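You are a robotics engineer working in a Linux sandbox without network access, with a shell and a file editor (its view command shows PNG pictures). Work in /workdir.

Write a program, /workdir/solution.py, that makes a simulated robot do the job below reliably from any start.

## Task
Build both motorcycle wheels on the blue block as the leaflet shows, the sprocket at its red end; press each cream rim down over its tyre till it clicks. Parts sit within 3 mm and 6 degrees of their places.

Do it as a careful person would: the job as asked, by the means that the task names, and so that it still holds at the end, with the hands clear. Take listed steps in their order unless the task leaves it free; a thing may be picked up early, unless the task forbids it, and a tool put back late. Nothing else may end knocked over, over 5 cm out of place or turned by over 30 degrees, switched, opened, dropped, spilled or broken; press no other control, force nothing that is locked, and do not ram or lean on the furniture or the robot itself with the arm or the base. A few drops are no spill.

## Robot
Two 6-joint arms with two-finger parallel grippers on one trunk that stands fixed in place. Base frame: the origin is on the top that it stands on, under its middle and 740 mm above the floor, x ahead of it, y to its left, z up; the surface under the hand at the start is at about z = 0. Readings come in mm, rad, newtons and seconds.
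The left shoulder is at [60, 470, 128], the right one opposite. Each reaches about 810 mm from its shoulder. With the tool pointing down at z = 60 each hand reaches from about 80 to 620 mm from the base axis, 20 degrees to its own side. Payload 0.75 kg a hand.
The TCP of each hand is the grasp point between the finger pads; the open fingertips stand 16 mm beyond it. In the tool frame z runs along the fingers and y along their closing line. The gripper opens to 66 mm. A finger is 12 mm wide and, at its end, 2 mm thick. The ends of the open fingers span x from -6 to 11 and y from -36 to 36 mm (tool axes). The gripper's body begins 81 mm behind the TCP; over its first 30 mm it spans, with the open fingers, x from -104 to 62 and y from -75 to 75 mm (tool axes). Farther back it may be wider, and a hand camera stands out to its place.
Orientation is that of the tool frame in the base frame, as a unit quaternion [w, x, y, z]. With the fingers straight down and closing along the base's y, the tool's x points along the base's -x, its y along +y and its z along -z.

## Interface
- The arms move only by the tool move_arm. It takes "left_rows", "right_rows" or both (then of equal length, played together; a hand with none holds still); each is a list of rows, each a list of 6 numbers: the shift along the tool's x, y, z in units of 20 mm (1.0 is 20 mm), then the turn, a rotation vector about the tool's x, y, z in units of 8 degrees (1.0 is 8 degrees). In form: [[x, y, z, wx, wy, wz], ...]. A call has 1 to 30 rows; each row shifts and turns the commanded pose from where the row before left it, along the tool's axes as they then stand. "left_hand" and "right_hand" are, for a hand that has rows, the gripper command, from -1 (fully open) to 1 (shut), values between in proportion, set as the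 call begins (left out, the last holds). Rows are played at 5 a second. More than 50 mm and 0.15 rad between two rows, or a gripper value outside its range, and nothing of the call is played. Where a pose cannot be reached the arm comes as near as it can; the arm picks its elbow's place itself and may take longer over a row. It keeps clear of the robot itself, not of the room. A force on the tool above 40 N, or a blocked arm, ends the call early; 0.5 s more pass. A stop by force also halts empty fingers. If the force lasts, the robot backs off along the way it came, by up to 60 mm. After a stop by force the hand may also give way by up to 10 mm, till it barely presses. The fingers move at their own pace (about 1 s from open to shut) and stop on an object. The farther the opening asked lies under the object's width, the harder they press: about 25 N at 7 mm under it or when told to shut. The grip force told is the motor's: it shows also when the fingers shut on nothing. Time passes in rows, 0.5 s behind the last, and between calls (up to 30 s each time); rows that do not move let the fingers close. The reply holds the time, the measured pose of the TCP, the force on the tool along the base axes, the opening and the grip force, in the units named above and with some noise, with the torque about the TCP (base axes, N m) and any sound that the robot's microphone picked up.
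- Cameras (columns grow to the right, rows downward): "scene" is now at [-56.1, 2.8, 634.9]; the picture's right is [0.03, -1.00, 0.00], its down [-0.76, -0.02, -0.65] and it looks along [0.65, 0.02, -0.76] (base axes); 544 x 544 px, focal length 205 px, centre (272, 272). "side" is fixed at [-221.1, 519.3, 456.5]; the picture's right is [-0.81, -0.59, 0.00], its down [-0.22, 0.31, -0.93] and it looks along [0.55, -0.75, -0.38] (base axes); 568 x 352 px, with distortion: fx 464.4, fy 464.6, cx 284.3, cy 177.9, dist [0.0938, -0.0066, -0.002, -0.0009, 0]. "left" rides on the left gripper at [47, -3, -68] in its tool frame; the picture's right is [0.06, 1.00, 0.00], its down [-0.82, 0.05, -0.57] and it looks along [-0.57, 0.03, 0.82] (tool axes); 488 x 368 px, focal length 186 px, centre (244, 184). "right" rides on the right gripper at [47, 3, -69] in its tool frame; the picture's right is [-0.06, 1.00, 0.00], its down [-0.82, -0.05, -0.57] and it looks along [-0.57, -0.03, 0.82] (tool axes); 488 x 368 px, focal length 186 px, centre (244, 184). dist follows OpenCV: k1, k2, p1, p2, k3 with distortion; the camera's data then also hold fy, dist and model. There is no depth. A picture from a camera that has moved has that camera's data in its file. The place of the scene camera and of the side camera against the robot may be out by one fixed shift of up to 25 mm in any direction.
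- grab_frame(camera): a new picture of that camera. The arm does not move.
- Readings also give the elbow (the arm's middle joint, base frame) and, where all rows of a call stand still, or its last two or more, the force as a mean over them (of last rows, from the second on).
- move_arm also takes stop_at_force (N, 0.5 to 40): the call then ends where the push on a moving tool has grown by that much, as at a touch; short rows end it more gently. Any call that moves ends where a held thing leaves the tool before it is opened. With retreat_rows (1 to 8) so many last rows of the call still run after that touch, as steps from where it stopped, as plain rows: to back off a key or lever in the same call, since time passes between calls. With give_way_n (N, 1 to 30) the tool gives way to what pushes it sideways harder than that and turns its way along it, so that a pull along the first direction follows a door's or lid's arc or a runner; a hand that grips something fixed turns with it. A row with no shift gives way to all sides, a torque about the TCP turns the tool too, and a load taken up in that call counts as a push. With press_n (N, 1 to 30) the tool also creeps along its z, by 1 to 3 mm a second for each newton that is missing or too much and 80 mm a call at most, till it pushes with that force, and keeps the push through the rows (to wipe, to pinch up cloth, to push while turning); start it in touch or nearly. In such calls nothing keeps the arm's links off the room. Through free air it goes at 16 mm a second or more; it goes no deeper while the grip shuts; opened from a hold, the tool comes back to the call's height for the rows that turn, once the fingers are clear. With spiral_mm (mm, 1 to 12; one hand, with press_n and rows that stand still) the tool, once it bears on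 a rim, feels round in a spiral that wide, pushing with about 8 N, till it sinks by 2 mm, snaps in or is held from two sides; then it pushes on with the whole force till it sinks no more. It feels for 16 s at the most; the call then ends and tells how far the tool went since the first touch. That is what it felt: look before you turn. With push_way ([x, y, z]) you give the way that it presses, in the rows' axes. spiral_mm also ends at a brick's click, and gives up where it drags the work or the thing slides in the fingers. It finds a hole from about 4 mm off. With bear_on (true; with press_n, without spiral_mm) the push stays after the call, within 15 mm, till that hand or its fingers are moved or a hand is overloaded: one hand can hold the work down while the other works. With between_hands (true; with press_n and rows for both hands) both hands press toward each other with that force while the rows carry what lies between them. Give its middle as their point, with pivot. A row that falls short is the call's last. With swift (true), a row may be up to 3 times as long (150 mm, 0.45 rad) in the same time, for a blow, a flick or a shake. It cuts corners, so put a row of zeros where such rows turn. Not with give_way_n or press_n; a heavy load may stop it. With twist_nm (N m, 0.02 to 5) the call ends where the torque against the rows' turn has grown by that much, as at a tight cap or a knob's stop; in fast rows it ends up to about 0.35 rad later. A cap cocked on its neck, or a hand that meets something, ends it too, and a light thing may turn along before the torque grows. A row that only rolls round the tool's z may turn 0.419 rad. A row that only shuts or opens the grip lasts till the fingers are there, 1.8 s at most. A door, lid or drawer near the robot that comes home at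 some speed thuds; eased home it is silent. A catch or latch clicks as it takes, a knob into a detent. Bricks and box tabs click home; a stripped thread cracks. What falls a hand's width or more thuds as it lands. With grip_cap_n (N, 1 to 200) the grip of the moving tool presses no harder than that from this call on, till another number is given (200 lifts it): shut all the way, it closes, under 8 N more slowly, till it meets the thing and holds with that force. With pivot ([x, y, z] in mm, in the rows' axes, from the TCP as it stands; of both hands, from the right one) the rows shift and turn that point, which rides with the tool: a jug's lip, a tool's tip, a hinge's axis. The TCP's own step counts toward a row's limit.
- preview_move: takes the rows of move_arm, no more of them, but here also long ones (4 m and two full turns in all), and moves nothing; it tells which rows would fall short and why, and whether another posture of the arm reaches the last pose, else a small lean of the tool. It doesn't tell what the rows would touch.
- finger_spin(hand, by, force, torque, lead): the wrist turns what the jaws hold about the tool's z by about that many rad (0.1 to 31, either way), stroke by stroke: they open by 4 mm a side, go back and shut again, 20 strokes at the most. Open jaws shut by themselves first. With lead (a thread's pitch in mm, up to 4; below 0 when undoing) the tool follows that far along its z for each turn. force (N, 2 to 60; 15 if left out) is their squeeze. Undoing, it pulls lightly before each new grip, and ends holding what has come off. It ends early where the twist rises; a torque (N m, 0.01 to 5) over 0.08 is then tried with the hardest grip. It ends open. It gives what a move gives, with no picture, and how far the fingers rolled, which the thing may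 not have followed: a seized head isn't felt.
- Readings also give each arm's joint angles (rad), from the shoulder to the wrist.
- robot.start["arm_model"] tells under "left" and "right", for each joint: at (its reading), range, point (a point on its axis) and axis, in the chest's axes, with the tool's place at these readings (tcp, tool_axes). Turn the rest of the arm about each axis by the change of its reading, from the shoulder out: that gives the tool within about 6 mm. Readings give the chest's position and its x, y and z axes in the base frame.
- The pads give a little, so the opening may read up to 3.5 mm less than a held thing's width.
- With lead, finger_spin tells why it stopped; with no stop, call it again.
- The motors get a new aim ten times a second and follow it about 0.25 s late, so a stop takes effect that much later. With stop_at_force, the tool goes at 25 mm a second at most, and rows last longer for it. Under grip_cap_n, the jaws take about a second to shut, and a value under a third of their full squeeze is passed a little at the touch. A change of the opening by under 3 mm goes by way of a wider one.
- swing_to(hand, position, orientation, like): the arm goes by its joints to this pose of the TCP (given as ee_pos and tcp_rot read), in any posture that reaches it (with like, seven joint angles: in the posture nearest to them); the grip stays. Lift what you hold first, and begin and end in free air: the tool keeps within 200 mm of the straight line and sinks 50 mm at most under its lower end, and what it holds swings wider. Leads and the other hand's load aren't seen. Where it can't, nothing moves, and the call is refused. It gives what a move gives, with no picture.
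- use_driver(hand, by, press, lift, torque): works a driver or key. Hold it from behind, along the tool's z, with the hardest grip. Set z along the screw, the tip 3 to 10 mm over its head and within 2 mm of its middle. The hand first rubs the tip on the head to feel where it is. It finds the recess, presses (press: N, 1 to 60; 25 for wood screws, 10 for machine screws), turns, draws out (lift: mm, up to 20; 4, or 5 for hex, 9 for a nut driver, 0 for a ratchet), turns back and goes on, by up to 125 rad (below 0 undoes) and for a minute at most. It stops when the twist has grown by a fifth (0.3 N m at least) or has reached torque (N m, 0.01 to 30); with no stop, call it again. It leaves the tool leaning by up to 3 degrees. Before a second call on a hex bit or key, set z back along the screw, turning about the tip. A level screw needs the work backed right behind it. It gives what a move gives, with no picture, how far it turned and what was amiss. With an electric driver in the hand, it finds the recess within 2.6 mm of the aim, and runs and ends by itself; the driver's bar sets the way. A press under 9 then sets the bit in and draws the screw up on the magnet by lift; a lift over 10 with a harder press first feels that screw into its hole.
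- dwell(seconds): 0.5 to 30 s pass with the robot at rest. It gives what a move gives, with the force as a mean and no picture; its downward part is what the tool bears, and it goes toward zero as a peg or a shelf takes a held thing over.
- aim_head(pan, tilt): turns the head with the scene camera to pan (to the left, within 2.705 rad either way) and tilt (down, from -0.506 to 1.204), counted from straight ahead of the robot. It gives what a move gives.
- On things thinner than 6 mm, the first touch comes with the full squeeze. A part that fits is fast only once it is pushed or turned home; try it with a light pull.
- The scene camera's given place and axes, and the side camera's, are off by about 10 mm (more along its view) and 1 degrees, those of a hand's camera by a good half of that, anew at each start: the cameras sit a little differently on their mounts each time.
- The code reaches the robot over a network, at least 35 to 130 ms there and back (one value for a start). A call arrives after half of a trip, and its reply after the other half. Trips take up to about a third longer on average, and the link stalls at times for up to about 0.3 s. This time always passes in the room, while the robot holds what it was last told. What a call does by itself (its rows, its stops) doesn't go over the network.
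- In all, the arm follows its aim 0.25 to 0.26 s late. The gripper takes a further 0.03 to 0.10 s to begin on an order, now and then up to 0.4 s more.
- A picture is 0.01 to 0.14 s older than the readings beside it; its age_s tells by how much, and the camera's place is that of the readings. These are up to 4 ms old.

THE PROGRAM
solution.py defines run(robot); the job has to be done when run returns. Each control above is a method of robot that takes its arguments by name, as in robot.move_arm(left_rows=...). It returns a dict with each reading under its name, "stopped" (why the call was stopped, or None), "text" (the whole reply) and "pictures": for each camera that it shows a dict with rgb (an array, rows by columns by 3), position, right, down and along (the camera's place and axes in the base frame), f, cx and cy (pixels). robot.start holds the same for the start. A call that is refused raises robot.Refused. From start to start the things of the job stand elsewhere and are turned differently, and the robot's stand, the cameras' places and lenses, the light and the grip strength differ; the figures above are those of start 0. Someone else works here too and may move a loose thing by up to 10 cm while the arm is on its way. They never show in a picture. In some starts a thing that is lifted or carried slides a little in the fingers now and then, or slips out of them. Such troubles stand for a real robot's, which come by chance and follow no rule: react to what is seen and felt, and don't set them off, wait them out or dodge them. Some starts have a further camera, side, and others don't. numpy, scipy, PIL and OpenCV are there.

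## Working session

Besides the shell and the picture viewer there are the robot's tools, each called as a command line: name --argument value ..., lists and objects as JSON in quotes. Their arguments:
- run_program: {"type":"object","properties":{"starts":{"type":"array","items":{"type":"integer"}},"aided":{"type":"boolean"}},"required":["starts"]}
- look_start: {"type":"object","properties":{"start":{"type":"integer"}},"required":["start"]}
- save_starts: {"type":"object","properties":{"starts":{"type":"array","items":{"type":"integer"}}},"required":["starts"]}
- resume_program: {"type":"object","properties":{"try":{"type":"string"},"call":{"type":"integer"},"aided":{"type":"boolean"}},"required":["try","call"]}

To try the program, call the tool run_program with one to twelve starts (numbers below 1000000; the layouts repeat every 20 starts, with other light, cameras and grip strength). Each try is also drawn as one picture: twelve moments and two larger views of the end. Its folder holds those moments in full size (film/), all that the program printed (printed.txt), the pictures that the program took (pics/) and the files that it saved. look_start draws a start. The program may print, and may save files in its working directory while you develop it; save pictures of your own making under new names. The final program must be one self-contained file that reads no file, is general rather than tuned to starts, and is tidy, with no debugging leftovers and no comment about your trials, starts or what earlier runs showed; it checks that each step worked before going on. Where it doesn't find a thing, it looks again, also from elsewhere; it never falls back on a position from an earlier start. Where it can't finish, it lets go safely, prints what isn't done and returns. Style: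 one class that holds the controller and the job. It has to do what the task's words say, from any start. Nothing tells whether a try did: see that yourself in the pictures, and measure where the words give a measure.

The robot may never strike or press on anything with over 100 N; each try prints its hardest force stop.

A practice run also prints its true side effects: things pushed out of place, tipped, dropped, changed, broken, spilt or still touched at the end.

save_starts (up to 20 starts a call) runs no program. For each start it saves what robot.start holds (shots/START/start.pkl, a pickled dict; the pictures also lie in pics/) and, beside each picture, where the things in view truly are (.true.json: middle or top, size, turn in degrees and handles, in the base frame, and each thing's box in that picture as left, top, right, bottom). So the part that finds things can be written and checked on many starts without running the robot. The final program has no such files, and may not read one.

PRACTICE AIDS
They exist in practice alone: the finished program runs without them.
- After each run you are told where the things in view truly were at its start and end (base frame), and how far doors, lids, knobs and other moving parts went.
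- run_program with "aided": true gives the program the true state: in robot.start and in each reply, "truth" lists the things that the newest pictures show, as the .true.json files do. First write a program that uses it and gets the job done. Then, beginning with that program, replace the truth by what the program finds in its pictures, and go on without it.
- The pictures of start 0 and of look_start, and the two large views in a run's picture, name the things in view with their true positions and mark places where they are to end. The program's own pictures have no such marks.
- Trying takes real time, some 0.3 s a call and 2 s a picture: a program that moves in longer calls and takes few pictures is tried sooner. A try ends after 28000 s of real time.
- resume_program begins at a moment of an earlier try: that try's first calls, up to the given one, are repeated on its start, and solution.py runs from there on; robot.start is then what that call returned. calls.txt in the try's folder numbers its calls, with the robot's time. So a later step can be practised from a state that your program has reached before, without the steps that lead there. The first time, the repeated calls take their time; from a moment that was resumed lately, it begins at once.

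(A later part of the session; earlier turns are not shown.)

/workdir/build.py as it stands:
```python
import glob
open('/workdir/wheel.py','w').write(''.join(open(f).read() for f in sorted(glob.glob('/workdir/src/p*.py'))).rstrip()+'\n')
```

```bash
cd /workdir && cat src/p5_job.py
```

```text
    # ------------------------------------------------------------------ what lies where

    def pin(self, name, height=0.0):
        return apply(self.block, [0, PINS[name], height])

    def seat(self, pin, kind):
        return make_pose(self.pin(pin, SEATS[kind]))

    def tall_things(self):
        """The leaflet, the camera's pole and the arms' own bases."""
        base = inverse(self.board_pose())
        return [solid(make_pose([150, 0, 0], rot([0, -1.1, 0])), 0, (400, 400)),
                solid(base @ POLE, 700, radius=42)] + [
                solid(base @ make_pose(arm.chain.points[0] * [1, 1, 0]), 200, radius=66) for arm in self.arms.values()]

    def fixtures(self):
        """What stands on the mat and the table, but for the loose parts."""
        things = [solid(make_pose([x, y, 0]), HOLDER_Z, RAIL_HALF) for x, y in RAILS]
        for x, y, radius in PEGS:
            things += [solid(make_pose([x, y, 0]), HOLDER_Z, radius=radius), solid(make_pose([x, y, 0]), STUD_Z, radius=2.5)]
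        return things + [solid(self.block, BLOCK_Z, np.add(BLOCK_HALF, 0.7))] + self.tall_things()

    def obstacles(self, ignored=None):
        """All solids but for one part, or one pin with its stack."""
        things = [solid(np.eye(4), 0, (2000, 2000)), solid(np.eye(4), MAT_Z, BOARD_HALF)] + self.fixtures()
        for pin, stack in self.stacks.items():
            if pin != ignored:
                things.append(solid(make_pose(self.pin(pin)), PIN_Z, radius=2.5))
                things += [solid(self.seat(pin, kind), SHAPES[kind].height, radius=SHAPES[kind].radius) for kind in stack]
        return things + [part_solid(part) for part in self.parts if part is not ignored]

    def pins_for(self, kind):
        """The pins that still lack a part of this kind."""
        return [pin for pin, stack in self.stacks.items() if kind in WHEELS[pin] and kind not in stack]

    def is_seated(self, view, kind, pin, felt):
        """Whether the view shows the part level and centred on the pin. It is stricter if that was not felt."""
        seat = self.seat(pin, kind)
        pose, score = near_fit(view, kind, seat, [2, 2, 0.3, 0.1, 0.1, 0.1])
        return (np.linalg.norm(pose[:3, 3] - seat[:3, 3]) < 2 and score > 0.6 and has_colour(view, pose, kind)
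                and tilt_of(pose) * SHAPES[kind].radius < (200 if felt else 130))

    def is_loose(self, view, found):
        """Whether something that was found is a part that is still wanted, and no piece of a stack."""
        for pin, stack in self.stacks.items():
            if any(aside(view, found.pose, middle(self.seat(pin, kind))) < 18 for kind in stack):
                lowest = SEATS[found.kind] + 6 if found.kind in stack else max(SEATS[stack[-1]], SEATS[found.kind] - 2)
                if found.pose[2, 3] < lowest or nearness(view, found.pose) > 230:
                    return False
        return bool(self.pins_for(found.kind)) and gaps(middle(found.pose), [solid(self.block, BLOCK_Z, BLOCK_HALF)]) > 0

    def note_parts(self, view):
        """Brings the list of loose parts up to date with a view."""
        def outdone(part, found):
            views = with_view(part, view)
            return is_gone(part, view) or joint_fit(views, found.kind, found.pose)[1] > joint_fit(views, part.kind, part.pose)[1]

        confirmed = []
        for found in find_parts(view):
            if not self.is_loose(view, found):
                continue
            known = [part for part in self.parts if aside(view, found.pose, middle(part.pose)) < 20]
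            same = [part for part in known if part.kind == found.kind]
            if same:
                fits = (found.pose, found.score), near_fit(view, found.kind, same[0].pose, NEAR)
                refine(same[0], view, max(fits, key=lambda fit: fit[1])[0])
                confirmed.append(same[0])
            elif all(outdone(part, found) for part in known):
                self.parts = [part for part in self.parts if part not in known] + [found]
                confirmed.append(found)
        self.parts = [part for part in self.parts if part in confirmed or self.pins_for(part.kind) and not is_gone(part, view)]

    # ------------------------------------------------------------------ planning

    def best_pose(self, arm, options, openings, solids, run_up=0):
        """Of the options (each a cost and a pose of the tool), the best that has room and is in reach, as is its run-up."""
        for option in options:
            option.cost += 0.25 * self.posture_for(arm, self.board_pose() @ option.pose)[5] ** 2
        best = None
        for option in sorted(options, key=lambda option: option.cost):
            if best and option.cost >= best.cost:
                break
            angles = self.angles_for(arm, raised(option.pose @ make_pose(-UP * run_up), TRAVEL_Z + 3))
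            spare = 0 if angles is None or angles[2] < 0.4 else min(room(option.pose, opening, solids) for opening in openings)
            if spare > 0 and all(self.angles_for(arm, pose) is not None for pose in (option.pose, raised(option.pose, TRAVEL_Z))):
                option.cost += 0.5 * max(0, 3 - spare) ** 2 + np.interp(angles[2], (0.4, 0.6, 1), (8, 1, 0))
                best = option if best is None or option.cost < best.cost else best
        return best

    def headings(self, arm, steady):
        """Headings for the tool, each with a cost for turning away from the present one."""
        now = np.arctan2(*-self.tool_pose(arm)[1::-1, 0])
        return [(steady * abs(turn), now + turn) for turn in np.radians(np.arange(-180, 180, 10))]

    def plan_grasp(self, arm, part, steady=0.0):
        """The best grip on a loose part; grips like those that have failed on it count as worse."""
        width, opening, height = GRIPS[part.kind]
        sunk = max(0, ground_at(part.pose[:3, 3]) - part.pose[2, 3]) if tilt_of(part.pose) < 4 else 0
        upright, solids = turn_onto(UP, part.pose[:3, 2]), lowered(self.obstacles(part), sunk)
        for leans, price in (((0,), 0), ((0.2, -0.2), 2), ((0.4, -0.4), 4)):
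            options = []
            for cost, heading in self.headings(arm, steady):
                for lean in leans:
                    rotation = upright @ pointing_down(heading) @ rot([0, lean, 0])
                    tried = sum(1 + 2 * (by is arm) + 3 * (rotation[:, 1] @ pose[:3, 1]) ** 4 for by, pose in part.failures)
                    for higher in (0, 1.5) if part.kind != "rim" else (0,):
                        up = height + higher + 3 * abs(lean)
                        options.append(Record(cost=price + cost + tried + higher, height=up,
                                              pose=tool_at(apply(part.pose, UP * up), rotation)))
            grasp = self.best_pose(arm, options, (width, opening), solids, RUN_UP)
            if grasp:
                return grasp
        return None

    def plan_setting(self, arm, kind, held, place, solids, steady=0.3):
        """The best pose of the tool that has the held part level with its underside at the place."""
        options = [Record(cost=cost, place=place, pose=carrying(pointing_down(heading), held, place))
                   for cost, heading in self.headings(arm, steady)]
        return self.best_pose(arm, options, GRIPS[kind][:2], lowered(solids, 2.5))

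    def plan_rest(self, arm, takers):
        """A free, flat place to put the load down where these hands can all take it."""
        radius, things = SHAPES[arm.load].radius, self.fixtures() + [part_solid(part) for part in self.parts]
        places, tip = [], self.tip(arm)
        for place in plane_points(np.arange(-230, 111, 10.0), np.arange(-200, 201, 10.0), 0).reshape(-1, 3):
            place[2], beyond = ground_at(place), (np.abs(place[:2]) - BOARD_HALF).max()
            free = gaps(place + UP * 2 + circle(16) * (radius + 6), things).min()
            if free > 0.5 and gaps(place + UP * 2, things) > radius - 2 and not 4 - radius < beyond < radius + 8:
                reach = max(self.distance(other, place) for other in (arm, *takers))
                way = np.linalg.norm(place - tip)
                places.append((max(reach, 520) - 3 * min(free, 6) + 10 * (beyond > 0) + 0.05 * way, place))
        for _, place in sorted(places, key=lambda option: option[0])[:40]:
            plan = self.plan_setting(arm, arm.load, arm.held, place, self.obstacles())
            if plan and all(self.plan_grasp(other, make_part(arm.load, make_pose(place), 1, None)) for other in takers):
                return plan
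        return None

    def plan_mounting(self, arm, kind, held, pin, steady):
        """The tool's pose with the part on the pin, or None. A pin that is far is left to the nearer hand."""
        nearest = min(self.distance(other, self.pin(pin)) for other in self.arms.values())
        if self.distance(arm, self.pin(pin)) > max(540, nearest + 3):
            return None
        return self.plan_setting(arm, kind, held, self.pin(pin, SEATS[kind]), self.obstacles(pin), steady)

    def plan_job(self, kind):
        """The cheapest choice of part, hand and pin, or None. A part that lies on the block comes first."""
        best = None
        for part in self.parts:
            for arm in self.arms.values():
                grasp = self.plan_grasp(arm, part) if part.kind == kind else None
                for pin in self.pins_for(kind) if grasp else ():
                    setting = self.plan_mounting(arm, kind, inverse(grasp.pose) @ part.pose, pin, 0)
                    cost = grasp.cost + (setting.cost if setting else 10) + 5 * (1 - part.score) + 0.5 * arm.parked
                    cost -= 30 * (middle(part.pose)[2] > BLOCK_Z + 2)
                    if best is None or cost < best.cost:
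                        best = Record(cost=cost, arm=arm, part=part, pin=pin, grasp=grasp)
        return best

    def poses_over(self, arm, place):
        """Poses from which a hand's camera sees a place from different sides."""
        for wanted in (-1.0, 1.0, 0.0):
            options = [Record(cost=3 * abs(heading - wanted), pose=tool_at([*place[:2], 115], pointing_down(heading)))
                       for heading in np.arange(-3, 3, 0.25)]
            plan = self.best_pose(arm, options, (OPEN,), self.tall_things())
            if plan:
                yield plan.pose

    def search_poses(self, kind):
        """Hands and poses to look from: where a part is likely to be, then ever more widely."""
        likely = self.setbacks[-1:] + [middle(part.pose) for part in self.parts if part.kind == kind]
        for place in likely:
            arm = min(self.arms.values(), key=lambda arm: self.distance(arm, place) * (1.15 if arm.parked else 1))
            yield from ((arm, pose) for pose in self.poses_over(arm, place))
        for places in (SURVEY, WIDE_SURVEY):
            for arm in sorted(self.arms.values(), key=lambda arm: arm.parked):
                yield from ((arm, pose) for pose in self.survey_poses(arm, places))

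    def are_known(self, kind):
        return sum(part.kind == kind for part in self.parts) >= len(self.pins_for(kind))

    def search(self, kind):
        """Looks about until all parts of this kind are known and it has a plan for one."""
        views, guesses = [], []
        for arm, pose in self.search_poses(kind):
            self.take_over(arm)
            if not self.go_over(arm, pose):
                continue
            views.append(self.look(arm))
            self.note_parts(views[-1])
            if not self.are_known(kind):
                guesses += seek_parts(views[-1], kind)
                for part in distinct([guess for guess in guesses if confirm(guess, views[-3:])]):
                    if self.is_loose(part.views[0], part) and all(
                            np.linalg.norm(middle(part.pose) - middle(other.pose)) > 12 for other in self.parts):
                        self.parts.append(part)
            plan = self.are_known(kind) and self.plan_job(kind)
            if plan:
                return plan
        return self.plan_job(kind)

    # ------------------------------------------------------------------ picking up

    def drawn_back(self, pose, distance):
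        """The pose drawn back along the fingers by that far, and farther if they need it to open."""
        solids = self.obstacles()
        while distance < 90 and room(pose @ make_pose(-UP * distance), OPEN, solids) < 0:
            distance += 3
        return pose @ make_pose(-UP * distance)

    def sight_part(self, arm, part):
        """Measures a part anew from near. False if it is not where it was."""
        view = self.look(arm)
        pose, score = near_fit(view, part.kind, part.pose, NEAR)
        if score < 0.7:
            pose, score = max((pose, score), best_fit([view], part.kind, middle(part.pose)), key=lambda fit: fit[1])
        if score < 0.5 or aside(view, pose, middle(part.pose)) > 8:
            return False
        refine(part, view, pose)
        return True

    def approach(self, arm, part, grasp):
        """Brings the open fingers just over a part, looking on the way. Gives the grip, or None."""
        for _ in range(3):
            hover = self.drawn_back(grasp.pose, RUN_UP)
            if not (self.go_over(arm, hover) and self.travel(arm, hover)):
                return None
            self.note_parts(self.look(arm))
            grasp = self.plan_grasp(arm, part, 1.0) if part in self.parts else None
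            if grasp is None:
                return None
            if np.abs(self.miss(arm, self.drawn_back(grasp.pose, RUN_UP)) / np.repeat([15, 0.4], 3)).max() < 1:
                near = self.drawn_back(grasp.pose, SHAPES[part.kind].height - grasp.height + 9)
                return self.plan_grasp(arm, part, 6.0) if self.travel(arm, near, 15) and self.sight_part(arm, part) else None
        return None

    def pick(self, arm, part, grasp):
        """Takes a loose part into the hand and lifts it."""
        self.take_over(arm)
        grasp = self.approach(arm, part, grasp)
        if grasp is None:
            return False
        self.set_opening(arm, GRIPS[part.kind][1], 3)
        above = SHAPES[part.kind].height - grasp.height + 5
        if not self.settle(arm, grasp.pose @ make_pose(-UP * above), 0.7):
            return False
        if not (all(self.nudge(arm, grasp.pose @ make_pose(-UP * above * share)) for share in (0.6, 0.3))
                and self.sight_part(arm, part)
                and self.settle(arm, tool_at(apply(part.pose, UP * grasp.height), grasp.pose[:3, :3]), 0.8, height=0.7)):
            return False
        self.set_opening(arm, 0, 7)
        part.views = []
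        if not -4 < self.width(arm) - GRIPS[part.kind][0] < 4:
            return False
        view = self.look(arm, True)
        pose = near_fit(view, part.kind, part.pose, [1.5, 1.5, 0.2, 0.02, 0.02, 0.02])[0]
        arm.load, arm.held = part.kind, inverse(view.tool) @ pose
        self.parts.remove(part)
        return self.travel(arm, shifted(self.tool_pose(arm), UP * 12), 3) and self.holds(arm)

    def holds(self, arm):
        return arm.load is not None and -5 < self.width(arm) - GRIPS[arm.load][0] < 4

    def check_load(self, arm):
        """Measures how the part lies in the fingers. Gives the view, or None if it is not as it should be."""
        if not self.holds(arm):
            return None
        view = self.look(arm)
        expected = view.tool @ arm.held
        pose, score = near_fit(view, arm.load, expected, [1.5, 1.5, 0.3, 0.03, 0.03, 0.03])
        for turn in (0, -0.25, 0.25) if score < 0.85 else ():
            start = view.tool @ make_pose(TIP, rot([0, turn, 0])) @ make_pose(-TIP) @ arm.held
            slid = fit_part([view], arm.load, expected, [3, 3, 3, 0.15, 0.15, 0.15], start=start)
            if score_of([view], slid, arm.load) > score + 0.08:
                pose, score = slid, score_of([view], slid, arm.load)
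        if score < 0.45:
            return None
        arm.held = inverse(view.tool) @ pose
        return view

    # ------------------------------------------------------------------ carrying

    def load_height(self, arm):
        return (self.tool_pose(arm) @ arm.held)[2, 3]

    def ways(self, arm, goal):
        """Ways for the load as lists of places, first those that are short and least over the block."""
        start, half = apply(self.tool_pose(arm), arm.held[:3, 3]), np.add(BLOCK_HALF, SHAPES[arm.load].radius)
        x, y = half + 12
        around = apply(self.block, [[0, y, 0], [0, -y, 0]] + [[side, end, 0] for side in (x, -x) for end in (y, -y, *PINS.values())])
        ways = [[*stops, goal] for count in range(3) for stops in permutations(around, count)]

        def cost(way):
            legs = np.array([np.linspace(a, b, 30) for a, b in zip([start, *way], way)])
            over = (np.abs(apply(inverse(self.block), legs)[..., :2]) < half).all(2).mean(1)
            high = np.array(way)[:, 2] > CARRY_Z
            return np.linalg.norm((legs[:, -1] - legs[:, 0])[:, :2], axis=1) @ (1 + high + 10 * over) + 30 * len(way)

        return sorted(ways, key=cost)[:6]

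    def plan_leg(self, arm, start, rotation, place, solids):
        """Two poses of the tool, over the start and over the place, between which the load passes low but clear."""
        radius = SHAPES[arm.load].radius
        underside = apply(arm.held, np.vstack([circle(16) * radius, circle(8) * radius / 2, [0, 0, 0]]))
        for height in np.arange(max(CARRY_Z, place[2]), 100, 7):
            ends = (shifted(start, UP * max(0, height - apply(start, arm.held[:3, 3])[2])),
                    carrying(rotation, arm.held, [*place[:2], height]))
            begin = self.angles_for(arm, ends[0])
            path = None if begin is None else self.route(arm, ends[1], begin=begin)
            if path is None:
                return None
            tools = (self.tool_pose(arm, angles) for angles in (begin, *path))
            if all(gaps(apply(tool, underside), solids).min() > 11 and room(tool, GRIPS[arm.load][0], solids) > 0 for tool in tools):
                return ends
        return None

    def carry(self, arm, pose):
        """Takes the load to a pose of the tool or over it, so that it would fall but little and on free ground."""
        solids = self.obstacles()
        for way in self.ways(arm, apply(pose, arm.held[:3, 3])):
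            stops = [self.tool_pose(arm)]
            for place in way:
                stops += self.plan_leg(arm, stops[-1], pose[:3, :3], place, solids) or [None]
                if stops[-1] is None:
                    break
            else:
                return all(self.travel(arm, stop) and self.holds(arm) for before, stop in zip(stops, stops[1:])
                           if not np.allclose(stop, before, atol=0.01))
        return self.go_over(arm, pose)

    # ------------------------------------------------------------------ putting down

    def let_go(self, arm):
        """Opens the fingers, draws them off the part and looks back at it."""
        self.set_opening(arm, GRIPS[arm.load][1] if arm.load else min(OPEN, self.width(arm) + 11))
        arm.load = None
        self.travel(arm, self.tool_pose(arm) @ make_pose(-UP * 14), 3)
        self.rise(arm, max(self.tip(arm)[2] + 16, 70))
        self.set_opening(arm, OPEN, 4)
        return self.look(arm)

    def put_down(self, arm):
        """Sets the load on a free place, to be gripped anew by either hand if that can be."""
        plan = self.plan_rest(arm, self.arms.values()) or self.plan_rest(arm, ())
        if not (plan and self.carry(arm, plan.pose)):
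            return False
        self.check_load(arm)
        pose = carrying(plan.pose[:3, :3], arm.held, plan.place)
        if not (self.holds(arm) and self.travel(arm, shifted(pose, UP * 7), 10)):
            return False
        self.lower(arm, shifted(pose, -UP), arm.held[:3, 3], 2.0)
        self.note_parts(self.let_go(arm))
        return True

    def bring_over(self, arm, pin):
        """Carries the load to just over the pin. Gives the tool's rotation there, or None."""
        for attempt in range(4):
            plan = self.plan_mounting(arm, arm.load, arm.held, pin, 3 if attempt else 0.3)
            if plan is None:
                return None
            pose = shifted(plan.pose, UP * (PIN_Z + 8 - SEATS[arm.load]))
            if attempt and np.abs(self.miss(arm, pose)[[0, 1, 3, 4]] / [8, 8, 0.15, 0.15]).max() < 1:
                return plan.pose[:3, :3] if self.travel(arm, pose, 10) else None
            view = self.check_load(arm) if self.carry(arm, shifted(pose, UP * 5)) else None
            if view is None or not covers_block(view, self.block):
                return None
        return None

    def thread(self, arm, rotation, pin):
        """Centres the load over the pin and slides it down to its seat. False if it won't go on."""
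        def at(height):
            return carrying(rotation, arm.held, self.pin(pin, height) + offset)

        entry, clicks = SEATS["core"] + SHAPES["core"].height if arm.load == "tyre" else PIN_Z, self.clicks
        for offset in (np.zeros(3), np.zeros(3), *(circle(6)[[0, 3, 1, 4, 2, 5]] * 1.5) @ rotation.T * [1, 1, 0]):
            if not (self.settle(arm, at(entry + 2.5), 0.7, arm.held[:3, 3]) and self.check_load(arm)
                    and self.settle(arm, at(entry + 2), 0.45, arm.held[:3, 3])):
                return False
            if self.lower(arm, at(entry - 4), arm.held[:3, 3], 4.0) < 1.5 and self.push_home(arm) or self.clicks > clicks:
                return True
            self.block_doubt += np.diag([0.5, 0.5, 0.005]) ** 2
            lifted = shifted(self.tool_pose(arm), UP * (entry + 8 - self.load_height(arm)))
            if not (self.holds(arm) and self.travel(arm, lifted, 3) and self.check_load(arm)
                    and abs(self.miss(arm, at(entry))[3:]).max() < 0.3):
                return False
        return False

    def push_home(self, arm):
        """Slides the load down to its seat. False if it sticks."""
        height = SEATS[arm.load]
        if self.holds(arm) and self.load_height(arm) > height + 6:
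            self.travel(arm, shifted(self.tool_pose(arm), UP * (height + 3.5 - self.load_height(arm))), 3)
        seat = shifted(self.tool_pose(arm), UP * (height - self.load_height(arm)))
        self.block_doubt += np.diag([0.3, 0.3, 0.003]) ** 2
        return any(self.holds(arm) and self.lower(arm, shifted(seat, -UP), arm.held[:3, 3], force) < 2.8 for force in (3, 8))

    def press(self, arm, point, clicks):
        """Bears down ever harder on the rim under the fingers until it has clicked."""
        pose = self.tool_pose(arm)
        for force in (4, 7, 10, 14, 18, 22, 26):
            if self.clicks > clicks or not self.nudge(arm, pose, point, force):
                break
        self.nudge(arm, self.tool_pose(arm), point, 0)
        return self.clicks > clicks

    def mount(self, arm, pin):
        """Puts the load on the pin and lets it go there. False if it does not sit there in the end."""
        kind, clicks = arm.load, self.clicks
        rotation = self.bring_over(arm, pin)
        home = rotation is not None and self.thread(arm, rotation, pin)
        if home and kind == "rim":
            self.press(arm, arm.held[:3, 3], clicks)
        if not home and (self.holds(arm) or np.linalg.norm((self.tip(arm) - self.pin(pin))[:2]) > 40):
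            return False
        view = self.let_go(arm)
        if not self.is_seated(view, kind, pin, home):
            view = self.look_at_pin(arm, pin)
            if not (view and self.is_seated(view, kind, pin, home)):
                return False
        self.stacks[pin].append(kind)
        if kind == "rim" and self.clicks > clicks:
            self.clicked.add(pin)
        return True

    def over_pin(self, arm, pin, height, opening):
        """The best pose that has the empty fingers over the pin at that height, or None."""
        options = [Record(cost=cost, pose=tool_at(self.pin(pin, height), pointing_down(heading)))
                   for cost, heading in self.headings(arm, 0.3)]
        plan = self.best_pose(arm, options, (opening,), self.obstacles(pin))
        return plan and plan.pose

    def look_at_pin(self, arm, pin):
        pose = self.over_pin(arm, pin, TRAVEL_Z, OPEN)
        return self.look(arm) if pose is not None and self.go_over(arm, pose) else None

    def click_rim(self, pin):
        """Presses with shut fingers on the hub of a rim that lies on its wheel but has not clicked."""
        top = SEATS["rim"] + SHAPES["rim"].height
        for arm in sorted(self.arms.values(), key=lambda arm: arm.parked) * 2:
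            if pin in self.clicked or self.over_pin(arm, pin, top, 0) is None:
                continue
            self.take_over(arm)
            self.look_at_pin(arm, pin)
            self.set_opening(arm, 0)
            pose, clicks = self.over_pin(arm, pin, top, 0), self.clicks
            if self.travel(arm, shifted(pose, UP * 8), 10) and self.settle(arm, shifted(pose, UP * 5), 0.8):
                self.lower(arm, shifted(pose, -UP * 2), TIP, 4.0)
                if self.press(arm, TIP, clicks):
                    self.clicked.add(pin)
            self.rise(arm)
            self.set_opening(arm, OPEN)

    # ------------------------------------------------------------------ the job

    def get_ready(self):
        """Finds the board, calibrates both arms on it and notes the parts."""
        for arm in self.arms.values():
            self.park(arm)
        if not self.find_board():
            return False
        for arm in self.arms.values():
            self.take_over(arm)
            views = self.first_survey(arm)
            if sum(view.tracked for view in views) < 2:
                return False
            for view in views:
                self.note_parts(view)
        return True

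    def recover(self, arm):
        """Empties the hand after a setback, and looks at what lies around it."""
        put = any(self.holds(arm) and self.put_down(arm) for _ in range(3))
        self.setbacks.append(self.tip(arm))
        if self.holds(arm):
            self.lower(arm, shifted(self.tool_pose(arm), -UP * self.load_height(arm)), arm.held[:3, 3], 2.0)
        if self.width(arm) < OPEN - 2 or self.tip(arm)[2] < 65:
            self.note_parts(self.let_go(arm))
        if not put and self.rise(arm, 150):
            self.note_parts(self.look(arm))

    def do_step(self, kind):
        """Does one step of the leaflet."""
        for _ in range(ATTEMPTS):
            plan = self.are_known(kind) and self.plan_job(kind) or self.search(kind)
            if plan is None:
                return False
            if not self.pick(plan.arm, plan.part, plan.grasp):
                plan.part.failures.append((plan.arm, plan.grasp.pose))
                self.recover(plan.arm)
            elif not self.mount(plan.arm, plan.pin):
                self.recover(plan.arm)
            elif kind == "rim" and plan.pin not in self.clicked:
                self.click_rim(plan.pin)
            if not self.pins_for(kind):
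                return True
        return False

    def build(self):
        """Does the job, clears the hands away and tells what is left undone."""
        if any(self.get_ready() for _ in range(3)):
            for kind in SEATS:
                if not self.do_step(kind):
                    break
        else:
            print("The board was not found.")
        for arm in self.arms.values():
            self.park(arm)
        undone = [f"the {kind} is not on the {pin} pin" for kind in SEATS for pin in self.pins_for(kind)]
        undone += [f"the {pin} rim has not clicked" for pin in PINS if pin not in self.clicked]
        print("Not done: " + "; ".join(undone) + "." if undone else "Both wheels are built and have clicked.")


def run(robot):
    WheelBuilder(robot).build()
```

```bash
cd /workdir && python3 build.py && cat dev.py && cat tr.sh && diff good_v4.py wheel.py
```

```text
import sys,pickle,time,traceback,json; sys.path.insert(0,'/workdir')
import numpy as np
from wheel import *
np.set_printoptions(suppress=True,linewidth=200,precision=2)
KIND={'brake drum':'drum','chain sprocket':'sprocket','grey wheel core':'core','treaded tyre':'tyre','cream wheel rim':'rim'}
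TRACE=['pick','mount','put_down','thread','lower','settle','check_load','sight_part','let_go','plan_job','bring_over','press','is_seated','recover','search','find_block','click_rim','push_home','carry']
class Logged(WheelBuilder):
    def __init__(s,robot):
        s.views=[]; s.plays=[]; s.tag=''; s.lines=[]; s.depth=0; super().__init__(robot)
        cfg=getattr(robot,'cfg',{}); s.drop=cfg.get('drop'); s.most=cfg.get('most',1); s.dropped={}; s.rng=np.random.default_rng(int(abs(robot.start['left_ee_pos'][0])*10)+cfg.get('seed',0))
    def say(s,*a): s.lines.append('%6.1f c%-4d v%-3d '%(s.reading['t'],s.robot._n,len(s.views))+'  '*s.depth+' '.join(str(round(x,2)) if isinstance(x,float) else str(x) for x in a))
    def place_view(s,arm,picture,angles,loaded=False):
        before=s.tool_pose(arm,angles)
        v=super().place_view(arm,picture,angles,loaded)
        v.n=len(s.views); v.innov=difference(v.tool,before)
        f=sys._getframe(2).f_code.co_name
        s.views.append(dict(tag=f,hand=arm.name,pic=picture,camera=v.camera,tool=v.tool,tracked=v.tracked,width=s.width(arm),mat_colour=v.mat_colour,innov=v.innov,truth=s.reading.get('truth'),board=s.state[:3].copy(),t=s.reading['t'],block=s.block,load=arm.load,held=arm.held,call=s.robot._n))
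        if not v.tracked or np.linalg.norm(v.innov[:3])>3: s.say('view',f,'tracked',v.tracked,v.innov[:3])
        return v
    def play(s,arm,path,rest=1,touching=False,**o):
        a0,c0,t0=arm.angles,arm.command,s.reading['t']
        r=super().play(arm,path,rest,touching,**o)
        R=s.reading
        s.plays.append(dict(hand=arm.name,a0=a0,c0=c0,a1=arm.angles,c1=arm.command,sent=path[-1] if len(path) else c0,n=len(path),rest=rest,t0=t0,t1=R['t'],by=sys._getframe(1).f_code.co_name,tip=s.tip(arm),force=R[arm.name+'_ft_force'],w=s.width(arm),o=o,stopped=R['stopped'],tag=s.tag,call=s.robot._n,touching=touching))
        extra={k:v for k,v in R.items() if not k.startswith(('left','right','chest','head')) and k not in('t','text','pictures','truth','stopped','real')}
        if R['stopped'] or extra: s.say('!!',R['stopped'],extra)
        if 'leant' in R['text'] or 'body' in R['text'] or 'fell short' in R['text']: s.say('** TEXT',R['text'][-200:].replace('\n',' '))
        return r
    def carry_(s,arm,pose):
        s.carrying=True
        try: return WheelBuilder.carry(s,arm,pose)
        finally: s.carrying=False
    def follow(s,arm,path):
        # practice only: let go on purpose somewhere along a carry, to exercise the recovery
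        if getattr(s,'carrying',0) and path is not None and s.drop and arm.load:
            a,b=s.tip(arm),apply(s.tool_pose(arm,path[-1]),TIP)
            over=max(b[2],a[2])>62 and np.abs(b[:2]-BLOCK_AT).max()<60
            if np.linalg.norm((b-a)[:2])>30 and s.dropped.get(arm.load,0)<s.most and s.rng.random()<s.drop[int(over)]:
                s.dropped[arm.load]=s.dropped.get(arm.load,0)+1
                share=s.rng.uniform(0.1,0.95); end=s.tool_pose(arm,path[-1])
                mid=shifted(end,(a-b)*(1-share)) if over else s.tool_pose(arm,path[int(share*len(path))])
                WheelBuilder.follow(s,arm,s.route(arm,mid))
                s.say('** DROP',arm.load,(s.tool_pose(arm)@arm.held)[:3,3])
                nxt=s.route(arm,shifted(mid,unit((b-a)*[1,1,0])*12))
                s.play(arm,nxt if nxt is not None else [],rest=4,**{arm.name+'_hand':-1.0}); s.set_opening(arm,0)
                return False
        return WheelBuilder.follow(s,arm,path)
    def save(s):
        open('trace.txt','w').write('\n'.join(s.lines)+'\n')
        pickle.dump(dict(views=s.views,plays=s.plays,truth=s.robot.start.get('truth')),open('log.pkl','wb'))
def traced(name):
    f=getattr(Logged,name+'_',None) or getattr(WheelBuilder,name)
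    def g(s,*a,**k):
        n=s.robot._n; big=name in('pick','mount','put_down','press','recover','search','click_rim')
        if big: s.say(name,getattr(a[0],'name',a[0]) if a else '',*[x.kind+str(middle(x.pose))+' tilt %.0f'%tilt_of(x.pose) if hasattr(x,'kind') else x for x in a[1:] if isinstance(x,str) or hasattr(x,'kind')]); s.depth+=1
        r=f(s,*a,**k)
        if big: s.depth-=1; s.say('->',name,bool(r))
        elif name in('settle','lower'):
            pt=a[2] if name=='lower' else a[3] if len(a)>3 else TIP
            s.say(name,'n=%d'%(s.robot._n-n),r,'miss',s.miss(a[0],a[1],pt)[:3],'z',apply(s.tool_pose(a[0]),pt)[2])
        elif name=='check_load': h=a[0].held; s.say(name,r and 'sc %.2f blk %d'%(score_of([r],r.tool@h,a[0].load),covers_block(r,s.block)),'held',h[:3,3]-TIP,np.degrees(h[:2,2]),'w',s.width(a[0]),'block',s.block[:2,3]-BLOCK_AT,round(s.block[1,0]*44,2))
        elif name=='sight_part': p=a[1]; s.say(name,r,p.pose[:3,3],'tilt',tilt_of(p.pose),len(p.views))
        elif name=='plan_job': s.say(name,r and (r.arm.name,r.part.kind,r.pin,float(round(r.cost,1))),' '.join('%s(%d,%d,%d)'%(p.kind[:2],*middle(p.pose).round()) for p in s.parts))
        elif name=='is_seated':
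            seat=s.seat(a[2],a[1]); p=near_fit(a[0],a[1],seat,[2,2,0.3,0.1,0.1,0.1])[0]; s.say(name,r,p[:3,3]-seat[:3,3],tilt_of(p),score_of([a[0]],p,a[1]))
        elif name in('find_block','thread','push_home'): s.say(name,r)
        elif name=='carry': s.say(name,r,[p['tip'].round().astype(int).tolist() for p in s.plays if p['call']>n])
        return r
    setattr(Logged,name,g)
for n in TRACE:
    if hasattr(WheelBuilder,n): traced(n)
class Recorder:
    def __init__(s,robot): s.r=robot; s.start=robot.start; s.Refused=robot.Refused; s.calls=[]; s._n=0; s.cfg=json.load(open('/workdir/cfg.json')); s.start['cfg']=s.cfg
    def __getattr__(s,name):
        def f(**k):
            t=time.monotonic()
            try: r=getattr(s.r,name)(**k); r['real']=time.monotonic()-t
            except s.Refused as e:
                s.calls.append((name,k,('refused',str(e)))); raise
            s.calls.append((name,k,r)); s._n+=1; return r
        return f
class End(BaseException): pass
class Player:
    class Refused(Exception): pass
    def __init__(s,run,upto=10**9,strict=True):
        s.start,s.calls=pickle.load(open(run+'/calls.pkl','rb')); s._n=0; s.i=0; s.upto=upto; s.strict=strict; s.cfg=s.start.get('cfg',{})
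    def __getattr__(s,name):
        def f(**k):
            if s.i>=len(s.calls) or s._n>=s.upto: raise End('end')
            n,k0,r=s.calls[s.i]
            if n!=name or (s.strict and (set(k)!=set(k0) or any(len(k[a])!=len(k0[a]) for a in k if a.endswith('rows')))): raise End('diverged at %d %s %s'%(s._n,n,name))
            s.i+=1
            if isinstance(r,tuple): raise s.Refused(r[1])
            s._n+=1; return r
        return f
def replay(run,upto=10**9,strict=True,quiet=False):
    b=Logged(Player(run,upto,strict))
    try: b.build()
    except End as e:
        if not quiet: print(e)
    return b
def run(robot):
    rec=Recorder(robot); b=Logged(rec)
    try: b.build()
    finally:
        b.save(); pickle.dump((rec.start,rec.calls),open('calls.pkl','wb'))
#!/bin/bash
# compact trace: only the notable lines
for d in "$@"; do echo "== $d"; grep -E "\*\*|!! [^N]|False|None|search |put_down [lr]|click_rim|find_block" $d/trace.txt | grep -v "\-> recover\|'snap'" | cut -c1-130; done
480c480
<     "drum": Record(radius=11.8, rough=0, hole=0, height=9.0, face=(7.5, 9), light=(-0.5, 2), blue=(0.05, 0.3),
---
>     "drum": Record(radius=11.8, rough=0, hole=0, height=9.0, face=(7.5, 9), light=(-0.6, 2), blue=(0.05, 0.3),
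482c482
<     "sprocket": Record(radius=15.0, rough=0.7, hole=0, height=8.7, face=(6.5, 8.7), light=(-1.4, 0.25), blue=(0.05, 0.25),
---
>     "sprocket": Record(radius=15.0, rough=0.7, hole=0, height=8.7, face=(6.5, 8.7), light=(-1.7, 0.3), blue=(0.05, 0.25),
485c485
<     "core": Record(radius=23.6, rough=0, hole=16, height=10.6, face=(19.3, 10.5), light=(-0.6, 0.8), blue=(0.125, 0.3),
---
>     "core": Record(radius=23.6, rough=0, hole=16, height=10.6, face=(19.3, 10.5), light=(-0.9, 0.9), blue=(0.125, 0.3),
491c491
<     "rim": Record(radius=23.8, rough=0, hole=16, height=13.4, face=(20.7, 5.1), light=(-0.2, 2), blue=(0, 0.135),
---
>     "rim": Record(radius=23.8, rough=0, hole=16, height=13.4, face=(20.7, 5.1), light=(-0.6, 2), blue=(0, 0.135),
578c578
<             and sample(view.masks["part"], pixels).mean() > (0.65 if shape.hole else 0.9))
---
>             and sample(view.masks["part"], pixels).mean() > (0.65 if shape.hole else 0.85))
967c967
<             doubt = np.linalg.norm(rows, axis=0) * (0.06 * crossing + 0.4 * SCATTER * used + 0.12 * np.abs(step))
---
>             doubt = np.linalg.norm(rows, axis=0) * (0.07 * crossing + 0.45 * SCATTER * used + 0.06 * np.abs(step))
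982c982
<             if np.hypot(*miss[:2]) < within * patience and abs(miss[2]) < height * patience and np.linalg.norm(miss[3:]) < 0.025:
---
>             if max(np.hypot(*miss[:2]) / within, abs(miss[2]) / height, np.linalg.norm(miss[3:]) / 0.03) < patience:
```

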